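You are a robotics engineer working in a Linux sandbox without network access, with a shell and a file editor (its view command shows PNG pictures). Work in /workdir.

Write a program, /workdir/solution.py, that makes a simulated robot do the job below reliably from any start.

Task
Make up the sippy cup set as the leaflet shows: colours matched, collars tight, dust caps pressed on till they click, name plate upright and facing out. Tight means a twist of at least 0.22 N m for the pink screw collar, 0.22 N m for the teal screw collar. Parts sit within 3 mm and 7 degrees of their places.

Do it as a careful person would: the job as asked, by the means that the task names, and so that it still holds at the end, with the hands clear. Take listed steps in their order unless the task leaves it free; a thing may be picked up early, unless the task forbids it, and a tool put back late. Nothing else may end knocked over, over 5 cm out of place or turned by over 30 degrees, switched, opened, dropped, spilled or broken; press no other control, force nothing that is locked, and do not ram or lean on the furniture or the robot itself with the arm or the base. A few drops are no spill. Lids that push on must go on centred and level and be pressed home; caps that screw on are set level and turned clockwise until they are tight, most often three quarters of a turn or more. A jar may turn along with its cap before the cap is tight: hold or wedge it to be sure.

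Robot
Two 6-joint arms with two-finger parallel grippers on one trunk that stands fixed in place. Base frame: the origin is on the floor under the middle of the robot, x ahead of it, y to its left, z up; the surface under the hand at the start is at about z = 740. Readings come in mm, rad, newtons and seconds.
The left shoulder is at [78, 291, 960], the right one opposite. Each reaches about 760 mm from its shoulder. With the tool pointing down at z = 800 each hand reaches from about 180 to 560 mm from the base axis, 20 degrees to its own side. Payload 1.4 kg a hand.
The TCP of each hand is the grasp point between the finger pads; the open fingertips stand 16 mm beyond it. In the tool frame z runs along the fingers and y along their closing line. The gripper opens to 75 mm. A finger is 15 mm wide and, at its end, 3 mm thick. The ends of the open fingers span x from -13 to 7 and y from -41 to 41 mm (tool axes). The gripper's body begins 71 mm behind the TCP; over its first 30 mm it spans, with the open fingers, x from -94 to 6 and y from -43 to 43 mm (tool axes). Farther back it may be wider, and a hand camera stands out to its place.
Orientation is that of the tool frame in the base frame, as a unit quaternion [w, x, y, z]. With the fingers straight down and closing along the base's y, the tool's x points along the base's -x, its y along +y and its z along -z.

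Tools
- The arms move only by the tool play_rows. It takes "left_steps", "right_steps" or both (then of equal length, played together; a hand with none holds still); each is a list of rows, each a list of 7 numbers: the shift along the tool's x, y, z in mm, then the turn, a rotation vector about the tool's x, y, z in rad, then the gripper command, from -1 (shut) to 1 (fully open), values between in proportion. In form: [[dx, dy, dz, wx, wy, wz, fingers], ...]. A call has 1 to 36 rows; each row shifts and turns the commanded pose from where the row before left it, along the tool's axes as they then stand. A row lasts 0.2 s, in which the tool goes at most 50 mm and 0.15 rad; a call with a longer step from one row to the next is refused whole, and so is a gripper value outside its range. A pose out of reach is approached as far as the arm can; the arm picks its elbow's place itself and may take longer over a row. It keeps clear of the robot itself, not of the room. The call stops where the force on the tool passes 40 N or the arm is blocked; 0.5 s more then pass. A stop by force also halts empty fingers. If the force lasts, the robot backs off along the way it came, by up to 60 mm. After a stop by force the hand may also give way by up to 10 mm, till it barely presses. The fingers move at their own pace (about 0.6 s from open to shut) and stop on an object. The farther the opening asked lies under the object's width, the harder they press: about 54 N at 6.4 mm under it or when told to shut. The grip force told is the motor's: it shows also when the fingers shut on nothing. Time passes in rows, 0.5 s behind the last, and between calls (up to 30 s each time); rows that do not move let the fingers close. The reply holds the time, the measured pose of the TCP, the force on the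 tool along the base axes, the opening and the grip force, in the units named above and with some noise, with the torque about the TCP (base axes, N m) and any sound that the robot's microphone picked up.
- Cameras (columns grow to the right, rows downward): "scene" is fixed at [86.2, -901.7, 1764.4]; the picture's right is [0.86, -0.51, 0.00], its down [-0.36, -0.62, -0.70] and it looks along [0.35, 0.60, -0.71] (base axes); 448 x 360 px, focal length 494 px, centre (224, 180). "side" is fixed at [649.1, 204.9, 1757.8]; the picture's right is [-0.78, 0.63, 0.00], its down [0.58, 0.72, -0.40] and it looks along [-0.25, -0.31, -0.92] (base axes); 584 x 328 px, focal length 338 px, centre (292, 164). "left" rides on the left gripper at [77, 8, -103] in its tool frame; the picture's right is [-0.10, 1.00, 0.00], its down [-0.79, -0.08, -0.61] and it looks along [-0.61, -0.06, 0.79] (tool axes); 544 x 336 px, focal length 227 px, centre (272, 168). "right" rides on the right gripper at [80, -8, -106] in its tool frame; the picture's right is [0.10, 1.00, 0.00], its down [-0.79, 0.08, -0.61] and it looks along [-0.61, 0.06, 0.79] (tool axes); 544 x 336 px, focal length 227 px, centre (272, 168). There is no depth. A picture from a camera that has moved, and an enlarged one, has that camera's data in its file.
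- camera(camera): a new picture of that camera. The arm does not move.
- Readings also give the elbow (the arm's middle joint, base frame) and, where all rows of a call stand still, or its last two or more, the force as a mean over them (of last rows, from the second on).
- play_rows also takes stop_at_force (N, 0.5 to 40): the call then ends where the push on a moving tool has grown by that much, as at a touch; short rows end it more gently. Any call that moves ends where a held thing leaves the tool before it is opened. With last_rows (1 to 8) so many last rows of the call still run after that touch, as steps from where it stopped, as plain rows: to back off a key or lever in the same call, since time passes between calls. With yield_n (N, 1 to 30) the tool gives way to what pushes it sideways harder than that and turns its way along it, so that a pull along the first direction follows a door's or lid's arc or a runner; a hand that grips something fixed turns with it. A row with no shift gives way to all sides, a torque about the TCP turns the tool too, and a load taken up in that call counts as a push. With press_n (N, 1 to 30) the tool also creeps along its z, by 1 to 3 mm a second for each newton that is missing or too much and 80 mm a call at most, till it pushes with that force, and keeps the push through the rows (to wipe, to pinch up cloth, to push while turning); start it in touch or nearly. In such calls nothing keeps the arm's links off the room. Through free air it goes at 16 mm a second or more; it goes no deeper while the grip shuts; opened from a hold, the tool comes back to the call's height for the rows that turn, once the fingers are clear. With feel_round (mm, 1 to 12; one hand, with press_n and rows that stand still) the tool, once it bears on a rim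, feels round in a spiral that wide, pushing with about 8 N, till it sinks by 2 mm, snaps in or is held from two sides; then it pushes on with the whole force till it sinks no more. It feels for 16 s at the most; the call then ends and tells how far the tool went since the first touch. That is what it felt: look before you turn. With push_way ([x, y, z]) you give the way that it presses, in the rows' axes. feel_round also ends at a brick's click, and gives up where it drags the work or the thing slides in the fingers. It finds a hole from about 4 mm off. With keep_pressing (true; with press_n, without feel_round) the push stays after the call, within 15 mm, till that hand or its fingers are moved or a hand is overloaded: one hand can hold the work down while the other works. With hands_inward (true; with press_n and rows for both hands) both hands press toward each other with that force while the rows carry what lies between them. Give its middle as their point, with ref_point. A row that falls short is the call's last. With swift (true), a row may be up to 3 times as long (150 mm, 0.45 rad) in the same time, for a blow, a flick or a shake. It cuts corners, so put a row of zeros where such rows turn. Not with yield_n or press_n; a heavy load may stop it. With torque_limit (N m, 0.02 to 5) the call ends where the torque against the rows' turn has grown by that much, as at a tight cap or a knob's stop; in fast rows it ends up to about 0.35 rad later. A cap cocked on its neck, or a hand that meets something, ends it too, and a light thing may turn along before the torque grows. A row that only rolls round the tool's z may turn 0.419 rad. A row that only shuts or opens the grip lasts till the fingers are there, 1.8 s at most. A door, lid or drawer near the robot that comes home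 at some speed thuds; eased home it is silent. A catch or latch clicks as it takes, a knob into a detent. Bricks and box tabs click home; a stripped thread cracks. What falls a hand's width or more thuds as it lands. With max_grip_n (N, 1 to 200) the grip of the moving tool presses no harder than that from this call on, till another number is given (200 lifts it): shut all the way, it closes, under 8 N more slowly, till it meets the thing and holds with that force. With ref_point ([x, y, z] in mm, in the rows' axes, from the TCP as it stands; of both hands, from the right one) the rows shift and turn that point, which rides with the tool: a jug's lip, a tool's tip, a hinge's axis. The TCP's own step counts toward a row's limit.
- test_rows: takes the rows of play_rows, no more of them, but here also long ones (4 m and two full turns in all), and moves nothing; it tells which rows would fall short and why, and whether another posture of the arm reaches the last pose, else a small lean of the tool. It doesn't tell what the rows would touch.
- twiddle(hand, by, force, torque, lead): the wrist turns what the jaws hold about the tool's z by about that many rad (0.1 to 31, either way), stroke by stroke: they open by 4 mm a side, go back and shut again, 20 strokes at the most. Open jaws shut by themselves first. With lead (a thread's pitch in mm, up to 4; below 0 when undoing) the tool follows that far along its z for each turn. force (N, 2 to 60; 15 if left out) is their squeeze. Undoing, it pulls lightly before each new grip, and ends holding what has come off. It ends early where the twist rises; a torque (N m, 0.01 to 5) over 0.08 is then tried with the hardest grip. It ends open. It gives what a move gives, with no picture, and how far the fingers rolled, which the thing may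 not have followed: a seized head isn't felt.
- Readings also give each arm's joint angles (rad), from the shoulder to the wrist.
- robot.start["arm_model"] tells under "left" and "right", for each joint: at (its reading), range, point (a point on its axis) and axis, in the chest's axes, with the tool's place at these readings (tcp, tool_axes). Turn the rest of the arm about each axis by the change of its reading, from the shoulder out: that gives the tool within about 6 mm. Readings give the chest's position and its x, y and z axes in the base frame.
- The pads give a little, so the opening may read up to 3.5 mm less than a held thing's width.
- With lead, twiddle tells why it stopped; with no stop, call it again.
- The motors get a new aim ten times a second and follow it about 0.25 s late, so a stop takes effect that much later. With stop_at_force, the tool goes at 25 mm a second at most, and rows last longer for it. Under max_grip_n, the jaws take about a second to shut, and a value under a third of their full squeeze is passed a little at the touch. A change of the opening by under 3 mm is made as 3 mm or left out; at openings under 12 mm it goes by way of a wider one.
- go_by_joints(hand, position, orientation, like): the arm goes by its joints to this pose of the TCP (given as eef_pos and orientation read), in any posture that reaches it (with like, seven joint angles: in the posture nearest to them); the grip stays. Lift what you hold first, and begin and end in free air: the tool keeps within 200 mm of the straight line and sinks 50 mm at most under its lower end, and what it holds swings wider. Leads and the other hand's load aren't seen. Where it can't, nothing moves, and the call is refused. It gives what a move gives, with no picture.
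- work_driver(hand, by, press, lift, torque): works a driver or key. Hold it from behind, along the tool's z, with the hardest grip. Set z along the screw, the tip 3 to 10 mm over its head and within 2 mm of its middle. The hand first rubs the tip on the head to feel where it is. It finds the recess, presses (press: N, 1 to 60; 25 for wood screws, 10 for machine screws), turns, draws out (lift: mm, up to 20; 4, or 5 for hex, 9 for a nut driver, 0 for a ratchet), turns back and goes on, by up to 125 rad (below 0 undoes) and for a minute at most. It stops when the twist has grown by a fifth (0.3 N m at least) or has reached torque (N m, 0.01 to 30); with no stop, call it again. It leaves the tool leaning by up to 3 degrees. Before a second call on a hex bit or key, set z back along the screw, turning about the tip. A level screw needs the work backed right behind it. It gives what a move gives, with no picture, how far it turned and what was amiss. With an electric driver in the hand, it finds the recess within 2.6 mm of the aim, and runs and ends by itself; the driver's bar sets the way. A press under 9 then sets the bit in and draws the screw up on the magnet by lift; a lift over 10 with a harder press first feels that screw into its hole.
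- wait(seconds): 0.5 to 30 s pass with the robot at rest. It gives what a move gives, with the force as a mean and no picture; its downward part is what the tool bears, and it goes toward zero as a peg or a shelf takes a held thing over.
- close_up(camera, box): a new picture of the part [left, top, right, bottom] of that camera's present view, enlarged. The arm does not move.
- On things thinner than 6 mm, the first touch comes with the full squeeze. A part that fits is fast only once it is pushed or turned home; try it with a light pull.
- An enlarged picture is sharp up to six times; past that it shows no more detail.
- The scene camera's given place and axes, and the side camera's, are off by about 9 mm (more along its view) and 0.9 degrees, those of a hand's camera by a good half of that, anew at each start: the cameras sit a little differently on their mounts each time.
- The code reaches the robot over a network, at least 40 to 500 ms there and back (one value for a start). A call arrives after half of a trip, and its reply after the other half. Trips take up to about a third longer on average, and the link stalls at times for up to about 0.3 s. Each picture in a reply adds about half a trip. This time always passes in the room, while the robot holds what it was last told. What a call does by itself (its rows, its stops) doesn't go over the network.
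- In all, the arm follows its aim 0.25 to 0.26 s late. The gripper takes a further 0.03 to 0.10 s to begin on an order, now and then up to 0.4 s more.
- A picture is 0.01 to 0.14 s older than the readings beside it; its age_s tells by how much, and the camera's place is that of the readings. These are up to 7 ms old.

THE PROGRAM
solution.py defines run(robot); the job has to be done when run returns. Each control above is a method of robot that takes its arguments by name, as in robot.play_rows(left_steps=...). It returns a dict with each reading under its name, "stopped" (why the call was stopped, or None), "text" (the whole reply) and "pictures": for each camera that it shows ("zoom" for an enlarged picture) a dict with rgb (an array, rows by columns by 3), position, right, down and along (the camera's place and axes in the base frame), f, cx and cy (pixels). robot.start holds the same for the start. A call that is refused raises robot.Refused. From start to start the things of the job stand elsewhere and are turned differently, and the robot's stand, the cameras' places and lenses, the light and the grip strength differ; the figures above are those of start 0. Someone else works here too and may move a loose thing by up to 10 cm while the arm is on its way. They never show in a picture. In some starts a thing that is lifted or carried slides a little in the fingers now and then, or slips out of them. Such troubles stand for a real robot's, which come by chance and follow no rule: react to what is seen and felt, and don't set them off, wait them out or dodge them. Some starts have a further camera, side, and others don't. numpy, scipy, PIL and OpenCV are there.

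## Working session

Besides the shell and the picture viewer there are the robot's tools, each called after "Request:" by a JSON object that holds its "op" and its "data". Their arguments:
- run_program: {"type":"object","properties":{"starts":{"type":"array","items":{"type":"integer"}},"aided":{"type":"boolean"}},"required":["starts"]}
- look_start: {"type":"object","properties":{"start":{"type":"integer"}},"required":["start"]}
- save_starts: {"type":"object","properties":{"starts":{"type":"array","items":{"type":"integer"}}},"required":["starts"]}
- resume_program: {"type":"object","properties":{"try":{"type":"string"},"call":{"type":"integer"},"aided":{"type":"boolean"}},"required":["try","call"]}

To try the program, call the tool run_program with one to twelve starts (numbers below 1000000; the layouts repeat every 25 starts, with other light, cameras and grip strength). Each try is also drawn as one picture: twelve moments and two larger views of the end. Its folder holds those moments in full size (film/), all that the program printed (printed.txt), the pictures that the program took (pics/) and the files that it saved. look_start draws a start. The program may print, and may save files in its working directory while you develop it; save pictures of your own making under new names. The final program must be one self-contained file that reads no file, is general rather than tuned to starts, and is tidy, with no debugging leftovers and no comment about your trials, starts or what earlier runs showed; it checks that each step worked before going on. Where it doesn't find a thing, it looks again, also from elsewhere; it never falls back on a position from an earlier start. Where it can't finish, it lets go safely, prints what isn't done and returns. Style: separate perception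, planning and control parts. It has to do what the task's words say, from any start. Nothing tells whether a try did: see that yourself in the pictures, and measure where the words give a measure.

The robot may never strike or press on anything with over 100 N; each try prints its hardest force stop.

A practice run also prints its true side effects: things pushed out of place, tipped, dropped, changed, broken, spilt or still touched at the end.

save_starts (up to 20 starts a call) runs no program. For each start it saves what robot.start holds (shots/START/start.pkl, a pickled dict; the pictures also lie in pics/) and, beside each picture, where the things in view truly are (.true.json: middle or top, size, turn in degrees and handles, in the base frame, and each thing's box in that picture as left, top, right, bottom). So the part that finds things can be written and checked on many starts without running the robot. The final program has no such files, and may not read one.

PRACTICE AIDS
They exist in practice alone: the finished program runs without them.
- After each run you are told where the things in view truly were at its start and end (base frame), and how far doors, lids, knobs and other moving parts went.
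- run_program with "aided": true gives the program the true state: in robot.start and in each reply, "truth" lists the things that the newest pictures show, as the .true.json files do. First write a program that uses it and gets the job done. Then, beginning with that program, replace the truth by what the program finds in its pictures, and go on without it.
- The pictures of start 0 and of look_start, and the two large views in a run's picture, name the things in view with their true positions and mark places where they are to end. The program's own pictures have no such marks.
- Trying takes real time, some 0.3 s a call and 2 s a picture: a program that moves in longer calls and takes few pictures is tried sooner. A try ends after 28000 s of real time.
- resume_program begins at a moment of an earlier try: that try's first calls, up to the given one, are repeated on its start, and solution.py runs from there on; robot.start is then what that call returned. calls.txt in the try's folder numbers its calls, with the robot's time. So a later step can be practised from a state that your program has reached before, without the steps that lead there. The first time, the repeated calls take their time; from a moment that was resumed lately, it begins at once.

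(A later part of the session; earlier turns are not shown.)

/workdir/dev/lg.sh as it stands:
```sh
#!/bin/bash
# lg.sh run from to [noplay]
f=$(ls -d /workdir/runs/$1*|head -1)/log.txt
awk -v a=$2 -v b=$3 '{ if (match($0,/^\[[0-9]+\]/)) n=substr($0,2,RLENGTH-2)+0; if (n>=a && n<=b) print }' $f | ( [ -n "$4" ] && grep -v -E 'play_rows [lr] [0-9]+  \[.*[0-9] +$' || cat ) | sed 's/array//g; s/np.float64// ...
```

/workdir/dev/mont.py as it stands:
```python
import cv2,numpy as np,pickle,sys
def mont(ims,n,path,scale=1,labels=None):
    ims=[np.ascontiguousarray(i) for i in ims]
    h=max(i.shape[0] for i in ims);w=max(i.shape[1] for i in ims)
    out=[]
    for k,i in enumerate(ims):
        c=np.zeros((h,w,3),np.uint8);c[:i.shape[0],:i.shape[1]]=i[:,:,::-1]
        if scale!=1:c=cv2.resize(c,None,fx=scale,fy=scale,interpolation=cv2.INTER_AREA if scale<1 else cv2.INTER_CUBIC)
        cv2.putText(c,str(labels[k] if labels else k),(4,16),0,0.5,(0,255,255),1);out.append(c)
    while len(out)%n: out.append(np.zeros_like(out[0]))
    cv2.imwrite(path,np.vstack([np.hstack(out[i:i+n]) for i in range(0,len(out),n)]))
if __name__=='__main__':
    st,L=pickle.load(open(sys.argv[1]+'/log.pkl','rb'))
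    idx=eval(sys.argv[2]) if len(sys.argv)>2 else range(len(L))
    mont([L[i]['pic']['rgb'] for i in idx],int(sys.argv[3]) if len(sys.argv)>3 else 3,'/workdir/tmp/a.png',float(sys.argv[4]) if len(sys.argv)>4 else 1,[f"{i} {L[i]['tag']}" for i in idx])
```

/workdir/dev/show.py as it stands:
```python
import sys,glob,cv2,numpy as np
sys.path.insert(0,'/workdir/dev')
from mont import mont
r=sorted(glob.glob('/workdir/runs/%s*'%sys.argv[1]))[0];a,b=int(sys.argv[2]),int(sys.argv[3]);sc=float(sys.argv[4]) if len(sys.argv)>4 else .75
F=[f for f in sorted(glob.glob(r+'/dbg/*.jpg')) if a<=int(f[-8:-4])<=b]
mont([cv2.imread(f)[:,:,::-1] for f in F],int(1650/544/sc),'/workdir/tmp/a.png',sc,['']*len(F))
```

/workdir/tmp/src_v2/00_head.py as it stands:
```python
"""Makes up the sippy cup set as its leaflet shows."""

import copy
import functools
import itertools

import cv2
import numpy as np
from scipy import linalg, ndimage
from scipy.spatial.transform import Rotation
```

View /workdir/tmp/a.png

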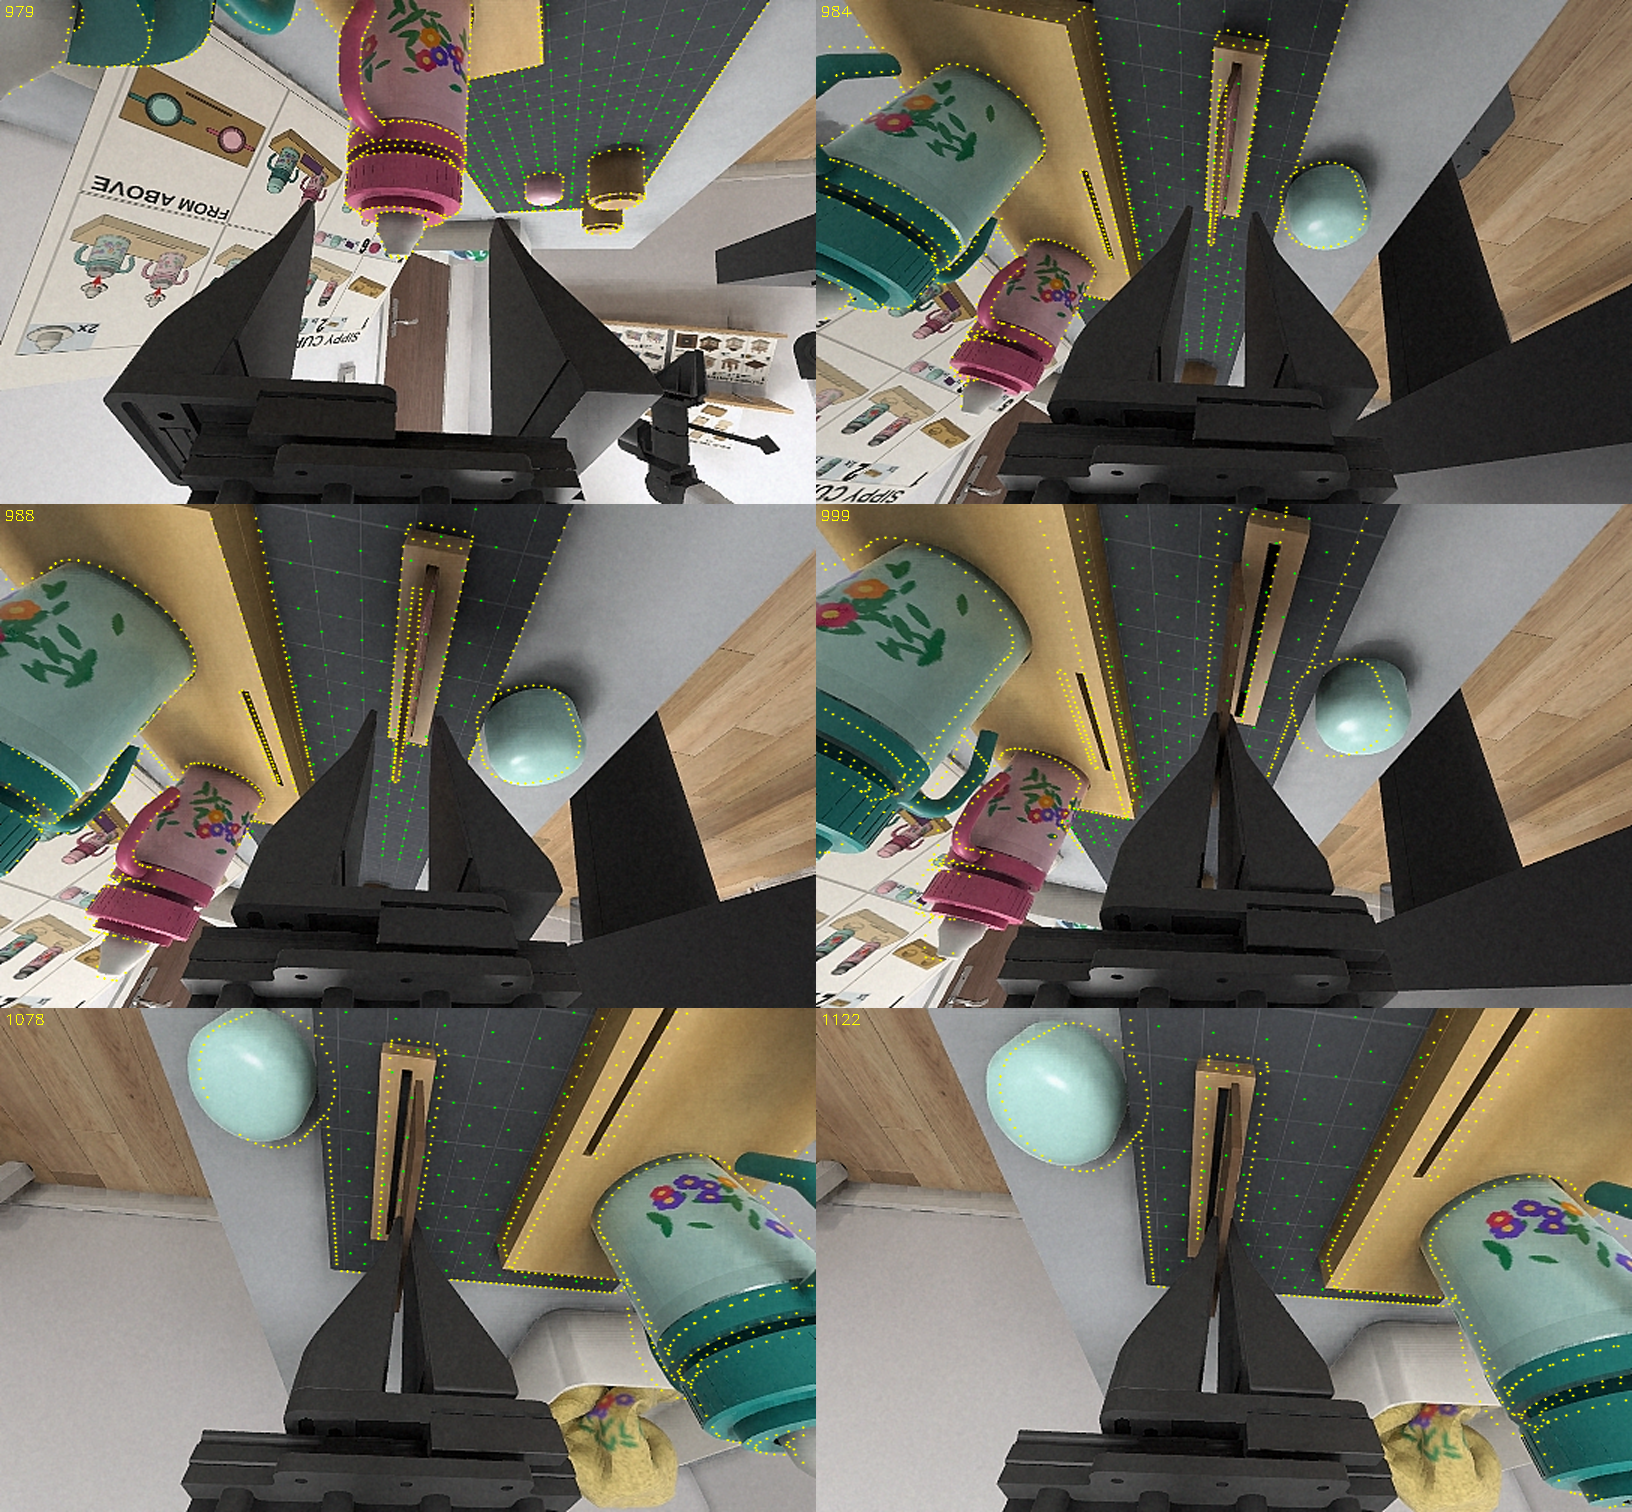

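```bash
cd /workdir/dev; W=175 ./lg.sh 022_start7 1297 1308; W=175 ./lg.sh 022_start18 412 470 | grep -v -E 'find|withdraw|travel' | awk '!/^\[[0-9]+\] r 2 /' | head -60;  python3 show.py 022_start18 400 480 .6
```

```text
[1297] r 5 [373.4 -376.9 836.5] F [0.8 -0.9 -2.5] M [0.01 0.0 0.0] gap 22.9 0.0 
[1297] FAILED plate clock 1845.8
[1297] STEP cap_on teal
[1297] > approach 'right' 'teal cap' 3 28 0 0 [307.5 -360.2 740 ] 0
[1298] r 2 [373.2 -376.6 836.7] F [2.6 -0.9 -0.7] M [0.04 -0.01 0.01] gap 67.9 0.0 
[1298] > travel 'right' [277.5 -371  813.4]
[1299] r 22 [259.9 -362.8 816.2] F [3.9 -1.8 -0.9] M [0.06 0.03 -0.01] gap 67.9 0.0 
[1301] look r dtool [-0.4 2.7 -1.9] | teal cap 0.48 [1.2 -0.8 -0 -0 0 1.3] [308.8 -361 740 ]
[1302] r 5 [261.7 -363.1 813.3] F [-1.3 0.5 3.1] M [0.0 0.09 -0.04] gap 67.9 0.0 right hand out of reach approached as far as the arm can: row 1 row 1: the arm would meet the 
[1303] r 4 [261.8 -363.1 813 ] F [-1.5 0.8 1.7] M [0.01 0.06 -0.05] gap 67.9 0.1 right hand out of reach approached as far as the arm can: row 1 row 1: the arm would meet the 
[1304] r 4 [261.8 -363.1 812.9] F [-1.7 0.9 1.5] M [0.02 0.07 -0.04] gap 67.9 0.2 right hand out of reach approached as far as the arm can: row 1 row 1: the arm would meet the
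[1305] r 4 [261.7 -363.1 812.9] F [-0.9 0.8 2.1] M [-0.05 0.03 -0.01] gap 67.9 0.1 right hand out of reach approached as far as the arm can: row 1 row 1: the arm would meet th
[1306] r 4 [261.7 -363.1 812.9] F [-0.2 -0.5 0.8] M [0.0 0.05 0.0] gap 67.9 0.0 right hand out of reach approached as far as the arm can: row 1 row 1: the arm would meet the r
[1307] r 4 [261.7 -363.1 812.9] F [-1 -0.2 1.9] M [-0.02 0.01 0.02] gap 67.9 0.0 right hand out of reach approached as far as the arm can: row 1 row 1: the arm would meet the 
[1308] r 4 [261.7 -363.1 812.9] F [-0.7 0.8 1.8] M [0.0 0.05 -0.02] gap 67.9 0.0 right hand out of reach approached as far as the arm can: row 1 row 1: the arm would meet the 
[1308] ! approach the right arm falls short
[1308] MISHAP the right arm falls short
[1308] > withdraw -
[1308] > withdraw right
[413] look r dtool [0.3 -0.1 -0.1] | teal cup 0.33 [-1.2 -1 -0.3 0.1 -0.1 -0.3] [485.9 -479.5 761 ] | stand 0.58 [0.2 0.2 0 ] | held 0.72 [0 0 -0 -0 0 0.]
[419] look r dtool [0.1 0.6 -0.7] | teal cup 0.48 [-0.5 -0.3 -0.1 -0 -0 -0 ] [486.8 -479 761.2] | stand 0.56 [0.1 -0.2 0.1] | held 0.68 [-0 0 0 0.1 0 -0 ]
[422] look r dtool [-0.1 -0.3 0.1] | teal cup 0.43 [-0.1 -0.2 0.1 -0.1 0 -0 ] [486.9 -479.2 761.3] | stand 0.56 [-0.1 -0.2 -0.1] | held 0.73 [-0 -0 0 -0.1 -0 0 ]
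[422] > lower 0.3 7 'miss' [0.4 0.5 -10.3 -0.1 0.2 0 ]
[423] r 3 [488.9 -493.9 903.1] F [0.5 -0.4 0.8] M [-0.02 0.06 0.01] gap 55.0 21.8 
[424] r 3 [488.1 -492.4 899.4] F [2.9 -1.9 2.2] M [-0.01 0.0 -0.02] gap 55.0 22.1 
[425] r 3 [488.7 -493.2 898.2] F [-1.3 1.4 1.3] M [0.06 0.08 -0.01] gap 55.0 21.9 
[426] r 3 [489.8 -492.3 895.7] F [0.2 0.7 3.5] M [0.06 0.05 0.02] gap 55.0 21.5 
[428] look r dtool [-0.4 -0.6 1.4] | teal cup 0.45 [0.1 0 0.1 -0 0 -0 ] [487.4 -478.5 761.3] | stand 0.59 [0.1 0.5 0.1] | held 0.63 [0.2 0 -0.2 0 0 -0 ]
[428] sits teal collar False [0.3 -0 4 0.3 -0.5 -0.2]
[429] > line_up 11 0.8
[431] look r dtool [-0.1 -0.5 -1 ] | teal cup 0.46 [-0.2 -0.3 0 -0 -0 -0 ] [487.4 -478.4 761.3] | stand 0.55 [0.3 0.4 -0 ] | held 0.68 [-0.2 -0 0.2 -0 -0 0 ]
[435] look r dtool [-0.2 -0.1 0.2] | teal cup 0.39 [0 -0.1 0.1 -0.1 0 -0.1] [487.4 -478.1 761.3] | stand 0.56 [-0.1 0.2 -0 ] | held 0.73 [-0 0 0.1 -0 0 0 ]
[439] look r dtool [-0.1 0.1 0 ] | teal cup 0.44 [0 -0.1 0.1 -0.1 -0 -0.1] [487.3 -478 761.3] | stand 0.54 [-0.1 0.1 -0 ] | held 0.72 [-0 0 0 0 -0 -0.]
[439] > lower 0.3 10 'miss' [0  -0.5 -10.9 -0.1 0  -0 ]
[440] r 3 [489.8 -490.3 902.2] F [-1.8 1 -0.3] M [0.05 0.02 -0.01] gap 55.0 22.1 
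[441] r 3 [489.4 -491.3 899.1] F [-0.3 0.3 1.5] M [0.03 -0.02 0.04] gap 55.0 21.8 
[442] r 3 [489.8 -491 896.4] F [-0.3 0.1 2.8] M [-0.01 0.02 0.01] gap 55.0 21.9 
[443] r 3 [493.8 -491.6 895.4] F [2.5 -2 5.5] M [-0.01 -0.01 -0.03] gap 55.0 21.6 
[445] look r dtool [0.1 0.1 1 ] | teal cup 0.37 [3 0.2 -0 0 0 0 ] [490.3 -478.4 761.2] | stand 0.53 [-0.1 -0.8 0.1] | held 0.61 [0.1 0 -0.1 -0 -0.1 0 ]
[445] sits teal collar False [1.3 -0.3 3.9 -0.7 -1.1 0.1]
[447] > line_up 11 0.8
[449] look r dtool [-0.2 0.1 -0.8] | teal cup 0.46 [0.1 0.1 0.2 -0 0.1 -0.1] [487.7 -478.2 761.4] | stand 0.52 [0.2 0.4 0 ] | held 0.67 [-0.1 -0.1 0.1 0.1 -0.1 -0 ]
[452] look r dtool [0.2 0.4 0.6] | teal cup 0.47 [0.1 0 0.3 -0 0 -0.1] [487.1 -478.6 761.4] | stand 0.54 [-0.4 -0.4 -0.1] | held 0.73 [-0.1 -0 0.1 -0 0 0 ]
[458] look r dtool [0.2 0.3 -0.8] | teal cup 0.44 [0.1 0 0.2 -0 0.1 -0.1] [487.1 -478.7 761.4] | stand 0.58 [-0.1 -0.1 0 ] | held 0.68 [0 0 -0 0 -0 -0.]
[458] > lower 0.3 13 'miss' [0.3 -0.2 -9.6 0.1 -0.2 0 ]
[459] r 3 [488.9 -492.7 899.9] F [7.3 -4.1 -0.8] M [-0.04 0.02 0.02] gap 55.0 21.5 
[461] r 3 [489.2 -493.1 896.5] F [3 -1.3 1.3] M [0.01 0.04 0.01] gap 55.0 21.9 
[462] r 3 [489.6 -492.5 893.1] F [3.8 -2.1 2.4] M [0.01 0.12 -0.01] gap 55.0 21.6 
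[464] look r dtool [0.2 -0.1 -0.2] | teal cup 0.44 [-0.1 -0.4 -0 -0.1 -0 -0 ] [487 -479.2 761.2] | stand 0.57 [0.2 -0.1 -0 ] | held 0.6 [0.1 -0 -0.1 0 -0.2 -0 ]
[464] sits teal collar True [0.8 0.5 0.3 -0.1 -0.2 -0 ]
[466] r 5 [469.9 -506.2 935.6] F [0.5 0.8 -2.7] M [-0.03 -0.01 -0.05] gap 75.0 0.0 
[468] look r dtool [0.1 0.6 0.5] | teal collar 0.56 [0.7 0.4 0.6 0.1 -0.1 0.3] [487.2 -478.8 867.3] | stand 0.59 [-0 0 0.1]
[468] sits teal collar True [0.5 0.2 0.6 -0 -0.1 0.2]
[468] > screw 'teal collar' 2.5 28 0 0 150 0
[468] > approach 'right' 'teal collar' 2.5 28 0 0 [486.7 -479  866.7] 0
[469] r 8 [477.2 -514.2 938.8] F [1.6 -0.1 1.5] M [-0.04 0.01 -0.06] gap 75.0 0.2 
```

```bash
cd /workdir && wc -l src/*.py && ls dev runs | head -100
```

```text
    13 src/00_head.py
   105 src/10_geometry.py
    79 src/15_linkage.py
   170 src/20_shapes.py
    60 src/30_models.py
    59 src/32_gripper.py
   378 src/40_vision.py
   130 src/44_calibration.py
   183 src/46_finding.py
    72 src/47_tracking.py
    95 src/48_scene.py
    89 src/49_eye.py
    77 src/50_grasps.py
   212 src/52_planner.py
    75 src/70_arm.py
   209 src/72_hand.py
    79 src/74_skills.py
   233 src/80_job.py
     7 src/90_run.py
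  2325 total
dev:
S.py
build.py
cal0.py
cal1.py
cal2.py
cal3.py
cal4.py
ed.py
ev.sh
exp_base.py
exp_q.py
fing.py
kin0.py
lg.sh
lib0.py
lk.py
meas0.py
meas1.py
mont.py
plot.py
show.py
st.py
t_d.py
t_find.py
t_find2.py
t_find3.py
t_h.py
t_lock.py
t_look.py
t_plan.py
t_prep.py
util.py
wide.py
x_1.py
x_2.py
x_3.py
x_4.py
x_dbg.py
x_survey.py

runs:
003_start1
004_start23
005_start23
006_start0
007_start0
008_start0
009_start0
009_start10
009_start13
009_start7
010_start20
011_start1
011_start15
011_start8
011_start9
012_start103
012_start104
012_start105
012_start107
012_start114
012_start118
012_start122
013_start0
014_start0
015_start0
015_start32
016_start0
017_start0
018_start0
019_start0
020_start0
021_start0
021_start18
021_start7
021_start8
022_start0
022_start1
022_start18
022_start7
022_start8
```

```bash
cd /workdir && cat src/00_head.py src/10_geometry.py src/15_linkage.py src/20_shapes.py
```

```text
"""Makes up the sippy cup set as its leaflet shows."""

import collections
import contextlib
import copy
import functools
import itertools
import re

import cv2
import numpy as np
from scipy import linalg, ndimage
from scipy.spatial.transform import Rotation
# ======================================================================
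# Geometry. Lengths are mm, angles rad, poses 4x4 matrices.
# ======================================================================

UP = np.array([0.0, 0.0, 1.0])
DEG = np.pi / 180


def unit(v):
    v = np.asarray(v, float)
    return v / (np.linalg.norm(v, axis=-1, keepdims=True) + 1e-12)


def length(v):
    return float(np.linalg.norm(v))


def wrap(angle, period=2 * np.pi):
    return (angle + period / 2) % period - period / 2


def rot(vector):
    return cv2.Rodrigues(np.array(vector, float))[0]


def rotvec(R):
    return Rotation.from_matrix(R).as_rotvec()


def rot_between(a, b):
    """The smallest rotation that takes direction a to direction b."""
    a, b = unit(a), unit(b)
    axis = np.cross(a, b)
    if length(axis) < 1e-6 and a @ b < 0:
        axis = np.cross(a, [0.6, 0.8, 0.01]) * 1e-9
    return rot(axis / (length(axis) + 1e-30) * np.arctan2(length(axis), a @ b))


def angle_between(a, b):
    return float(np.arccos(np.clip(unit(a) @ unit(b), -1, 1)))


def frame(p=(0, 0, 0), R=None):
    T = np.eye(4)
    T[:3, 3] = p
    if R is not None:
        T[:3, :3] = R
    return T


def level_frame(x, y, z, yaw=0.0):
    return frame((x, y, z), rot(UP * yaw))


def inv(T):
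    return frame(-T[:3, :3].T @ T[:3, 3], T[:3, :3].T)


def apply(T, points):
    return np.asarray(points, float) @ T[:3, :3].T + T[:3, 3]


def shifted(T, shift):
    return frame(T[:3, 3] + shift, T[:3, :3])


def turned(T, vector, about=None):
    """T turned by a rotation vector of the outer frame, about a point (its own origin by default)."""
    about = T[:3, 3] if about is None else np.asarray(about, float)
    R = rot(vector)
    return frame(about + R @ (T[:3, 3] - about), R @ T[:3, :3])


def nudged(T, step):
    """T shifted by step[:3] and turned by step[3:], both in the outer frame."""
    return shifted(turned(T, step[3:]), step[:3])


def difference(A, B):
    """The step that nudges B into A."""
    return np.r_[A[:3, 3] - B[:3, 3], rotvec(A[:3, :3] @ B[:3, :3].T)]


def heading(T):
    return float(np.arctan2(T[1, 0], T[0, 0]))


def lean(T):
    return angle_between(T[:3, 2], UP)


def between(A, B, share):
    return nudged(A, share * difference(B, A))


def lever(arm):
    """What a small step of a body is at a point that lies arm away from its origin."""
    A = np.eye(6)
    A[:3, 3:] = np.cross(np.eye(3), arm).T
    return A


def pointing(position, yaw, tilt):
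    """A tool pose with the fingers down, tilted outward and then yawed."""
    return frame(position, rot(UP * yaw) @ rot([0, -tilt, 0]) @ np.diag([-1.0, 1.0, -1.0]))
# ======================================================================
# Kinematics of one arm: a yaw, three pitches, a sideways tilt and a roll.
# ======================================================================

JOINTS = [0, 1, 3, 4, 5, 6]


def signed_angle(a, b, axis):
    return np.arctan2(np.sum(np.cross(a, b) * axis, -1), np.sum(a * b, -1))


class Linkage:
    """Forward and inverse kinematics, for many poses at once."""

    def __init__(self, model, chest):
        self.rest = np.array(model["at"])[JOINTS]
        self.low, self.high = np.array(model["range"])[JOINTS].T
        self.points = apply(chest, model["point"])[JOINTS]
        self.axes = unit(np.array(model["axis"])[JOINTS] @ chest[:3, :3].T)
        self.tool = chest @ frame(model["tcp"], Rotation.from_matrix(np.transpose(model["tool_axes"])).as_matrix())
        self.base = self.points[0]
        wrist = self.points[5] + self.axes[5] * ((self.points[4] - self.points[5]) @ self.axes[5])
        self.wrist = apply(inv(self.tool), wrist)
        out = np.cross(self.axes[1], UP)
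        self.bearing = np.arctan2(out[1], out[0])
        flat = [self.in_plane(p - self.base, out) for p in (*self.points[1:4], wrist)]
        self.shoulder, (self.upper, self.fore, self.hand) = flat[0], np.diff(flat)
        self.low[2] = self.rest[2] - np.angle(self.fore / self.upper)
        z = self.tool[:3, 2]
        self.sense = np.sign(np.sum(self.axes * [UP, *self.axes[1:4], np.cross(self.axes[1], z), z], 1))
        self.wrist_rest = np.zeros(3)
        self.wrist_rest = self.wrist_angles(self.tool[None], out[None])[0]

    @staticmethod
    def in_plane(v, out):
        """A vector in the arm's upright plane as a complex number, so that pitching multiplies it."""
        return v[..., 2] + 1j * np.sum(v * out, -1)

    def wrist_angles(self, T, out):
        across, z = np.cross(UP, out), T[:, :3, 2]
        hinge = unit(np.cross(across, z))
        angles = np.c_[np.angle(self.in_plane(hinge, out)), signed_angle(across, z, hinge),
                       signed_angle(hinge, T[:, :3, 1], z)]
        return wrap(angles - self.wrist_rest)

    def inverse(self, T):
        """Joint angles for poses (n, 4, 4); a pose out of reach gets an elbow beyond its limit."""
        wrist = T[:, :3, :3] @ self.wrist + T[:, :3, 3] - self.base
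        out = unit(wrist * [1, 1, 0])
        pitch, tilt, roll = self.wrist_angles(T, out).T
        span = self.in_plane(wrist, out) - self.hand * np.exp(1j * pitch) - self.shoulder
        a, b = abs(self.upper), abs(self.fore)
        cosine = (abs(span) ** 2 - a * a - b * b) / (2 * a * b)
        bend = np.arccos(np.clip(cosine, -1, 1))
        elbow = bend - np.angle(self.fore / self.upper)
        shoulder = np.angle(span / (a + b * np.exp(1j * bend)) / self.upper)
        yaw = np.arctan2(out[:, 1], out[:, 0]) - self.bearing
        q = wrap(self.rest + self.sense * np.c_[yaw, shoulder, elbow, pitch - shoulder - elbow, tilt, roll])
        q[:, 2] -= np.maximum(cosine - 1, 0)
        return q

    def room(self, q):
        """How far joint angles stay inside their limits (rad); a nearly straight elbow counts as one."""
        gaps = np.minimum(q - self.low - [0, 0, 0.42, 0, 0.3, 0], self.high - q - [0, 0, 0, 0, 0.3, 0])
        return gaps.min(-1)

    def links(self, q):
        """How each of the six links has moved from its rest, for joint angles (n, 6)."""
        moved, links = np.eye(4), []
        for angle, axis, point in zip((q - self.rest).T, self.axes, self.points):
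            T = np.tile(np.eye(4), (len(q), 1, 1))
            T[:, :3, :3] = Rotation.from_rotvec(angle[:, None] * axis).as_matrix()
            T[:, :3, 3] = point - T[:, :3, :3] @ point
            moved = moved @ T
            links.append(moved)
        return links

    def forward(self, q):
        return self.links(q)[-1] @ self.tool
# ======================================================================
# Shapes. Each solid gives its signed distance and the edges an eye sees.
# ======================================================================

def stroke(a, b, spacing, margin=0.0):
    """Points and tangents along the line from a to b."""
    a, b = np.asarray(a, float), np.asarray(b, float)
    span = length(b - a)
    n = max(1, int(round((span - 2 * margin) / spacing)))
    along = margin + (np.arange(n) + 0.5) / n * (span - 2 * margin)
    way = (b - a) / span
    return a + along[:, None] * way, np.tile(way, (n, 1))


def circle(centre, radius, spacing):
    n = max(8, int(2 * np.pi * radius / spacing))
    a = (np.arange(n) + 0.5) * 2 * np.pi / n
    out = np.c_[np.cos(a), np.sin(a), np.zeros(n)]
    return np.asarray(centre) + radius * out, np.cross(UP, out)


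def joined(strokes):
    if not strokes:
        return np.zeros((0, 3)), np.zeros((0, 3))
    return np.vstack([s[0] for s in strokes]), np.vstack([s[1] for s in strokes])


class Lathe:
    """A solid of revolution about z. The profile (r, z) runs anticlockwise."""

    CELL = 0.25
    CREASE = 50 * DEG

    def __init__(self, profile):
        self.profile = np.array(profile, float)
        step = np.roll(self.profile, -1, 0) - self.profile
        self.normals = unit(np.c_[step[:, 1], -step[:, 0]])
        self.corner = np.array([0.0, self.profile[:, 1].min() - 2])
        cols, rows = ((self.profile.max(0) + 2 - self.corner) / self.CELL).astype(int)
        solid = np.zeros((rows, cols), np.uint8)
        cv2.fillPoly(solid, [np.round((self.profile - self.corner) / self.CELL * 16).astype(np.int32)], 1, shift=4)
        self.table = (ndimage.distance_transform_edt(1 - solid) - ndimage.distance_transform_edt(solid)) * self.CELL

    def distance(self, P):
        r = np.hypot(P[..., 0], P[..., 1]) / self.CELL
        z = (P[..., 2] - self.corner[1]) / self.CELL
        col = np.minimum(r + 0.5, self.table.shape[1] - 1).astype(int)
        row = np.clip(z + 0.5, 0, self.table.shape[0] - 1).astype(int)
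        return self.table[row, col] + np.maximum(np.hypot(r - col, z - row) - 1, 0) * self.CELL

    def edges(self, eye, spacing):
        strokes = []
        reach, bearing = np.hypot(eye[0], eye[1]) + 1e-9, np.arctan2(eye[1], eye[0])
        for i, (r, z) in enumerate(self.profile):
            before, after = self.normals[i - 1], self.normals[i]
            r2, z2 = self.profile[(i + 1) % len(self.profile)]
            bend = np.arctan2(before[0] * after[1] - before[1] * after[0], before @ after)
            if r > 0 and bend > 0:
                P, T = circle((0, 0, z), r, spacing)
                outward = P[:, :2] @ eye[:2] / r - r
                faces = [n[0] * outward + n[1] * (eye[2] - z) > 0 for n in (before, after)]
                seen = faces[0] | faces[1] if bend > self.CREASE else faces[0] ^ faces[1]
                strokes.append((P[seen], T[seen]))
            if after[0] > 0.05:
                cosine = (r + after[1] / after[0] * (z - eye[2])) / reach
                if abs(cosine) < 1 and np.hypot(r2 - r, z2 - z) > 0.4 * spacing:
                    for a in bearing + np.arccos(cosine) * np.array([-1, 1]):
                        c, s = np.cos(a), np.sin(a)
                        strokes.append(stroke((r * c, r * s, z), (r2 * c, r2 * s, z2), spacing))
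        return joined(strokes)

    def skin(self, spacing):
        rings = [stroke(np.r_[a, 0], np.r_[b, 0], spacing)[0]
                 for a, b in zip(self.profile, np.roll(self.profile, -1, 0)) if a[0] + b[0] > 0]
        return np.vstack([circle((0, 0, z), r, spacing)[0] for r, z, _ in np.vstack(rings)])


class Box:
    """A block from corner low to corner high."""

    def __init__(self, low, high):
        self.low, self.high = np.array(low, float), np.array(high, float)

    def distance(self, P):
        q = np.maximum(self.low - P, P - self.high)
        return np.linalg.norm(np.maximum(q, 0), axis=-1) + np.minimum(q.max(-1), 0)

    def hides(self, P, eye, depth):
        way = eye - P + 1e-9
        a, b = (self.low + depth - P) / way, (self.high - depth - P) / way
        return np.maximum(np.minimum(a, b).max(1), 0) < np.minimum(np.maximum(a, b).min(1), 1)

    def edges(self, eye, spacing):
        strokes = []
        ends, facing = (self.low, self.high), (eye < self.low, eye > self.high)
        for k, s, t in itertools.product(range(3), (0, 1), (0, 1)):
            i, j = (k + 1) % 3, (k + 2) % 3
            if facing[s][i] or facing[t][j]:
                a, b = self.low.copy(), self.high.copy()
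                a[i] = b[i] = ends[s][i]
                a[j] = b[j] = ends[t][j]
                strokes.append(stroke(a, b, spacing, min(1.0, (b[k] - a[k]) / 4)))
        return joined(strokes)

    def skin(self, spacing):
        axes = [np.linspace(a, b, int((b - a) / spacing) + 2) for a, b in zip(self.low, self.high)]
        P = np.stack(np.meshgrid(*axes), -1).reshape(-1, 3)
        return P[self.distance(P) > -0.01]


class Tube:
    """A round bar along a polyline."""

    def __init__(self, path, radius):
        self.path, self.radius = np.array(path, float), radius

    def distance(self, P):
        best = np.full(P.shape[:-1], np.inf)
        for a, b in zip(self.path, self.path[1:]):
            t = np.clip((P - a) @ (b - a) / ((b - a) @ (b - a)), 0, 1)
            best = np.minimum(best, np.linalg.norm(P - a - t[..., None] * (b - a), axis=-1))
        return best - self.radius

    def spine(self, spacing):
        return joined([stroke(a, b, spacing) for a, b in zip(self.path, self.path[1:])])

    def edges(self, eye, spacing):
        P, T = self.spine(spacing)
        side = unit(np.cross(T, eye - P)) * self.radius
        return np.vstack([P + side, P - side]), np.vstack([T, T])

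    def skin(self, spacing):
        P, T = self.spine(spacing)
        u = unit(np.cross(T, [0.01, 1, 0.02])) * self.radius
        return np.vstack([P + u, P - u, P + np.cross(T, u), P - np.cross(T, u)])


class Shape:
    """Solids in one frame, with further edges (functions of the spacing) and thin lines drawn on them."""

    def __init__(self, *solids, marks=(), lines=None):
        self.solids, self.marks, self.lines = solids, marks, lines
        self.skin = np.vstack([s.skin(5.0) for s in solids])
        self.sparse = self.skin[np.random.default_rng(0).permutation(len(self.skin))[:120]]
        self.middle = (self.skin.min(0) + self.skin.max(0)) / 2
        self.radius = np.linalg.norm(self.skin - self.middle, axis=1).max() + 1

    def distance(self, P):
        return np.min([s.distance(P) for s in self.solids], axis=0)

    def hides(self, P, eye, depth=0.35):
        """Which points have this shape between them and the eye."""
        if all(isinstance(s, Box) for s in self.solids):
            return np.any([s.hides(P, eye, depth) for s in self.solids], axis=0)
        way = unit(eye - P)
        nearest = np.einsum("ij,ij->i", self.middle - P, way)
        half = self.radius ** 2 - np.sum((P + nearest[:, None] * way - self.middle) ** 2, axis=1)
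        half = np.sqrt(np.maximum(half, 0))
        first, last = np.maximum(nearest - half, 0.8), nearest + half
        hidden = np.zeros(len(P), bool)
        cut = last > first
        if cut.any():
            t = first[cut, None] + (last - first)[cut, None] * np.linspace(0, 1, 36) ** 1.5
            hidden[cut] = self.distance(P[cut, None] + t[..., None] * way[cut, None]).min(1) < -depth
        return hidden

    def edges(self, eye, spacing):
        P, T = joined([s.edges(eye, spacing) for s in self.solids] + [m(spacing) for m in self.marks])
        seen = ~self.hides(P, eye)
        return P[seen], T[seen]
```

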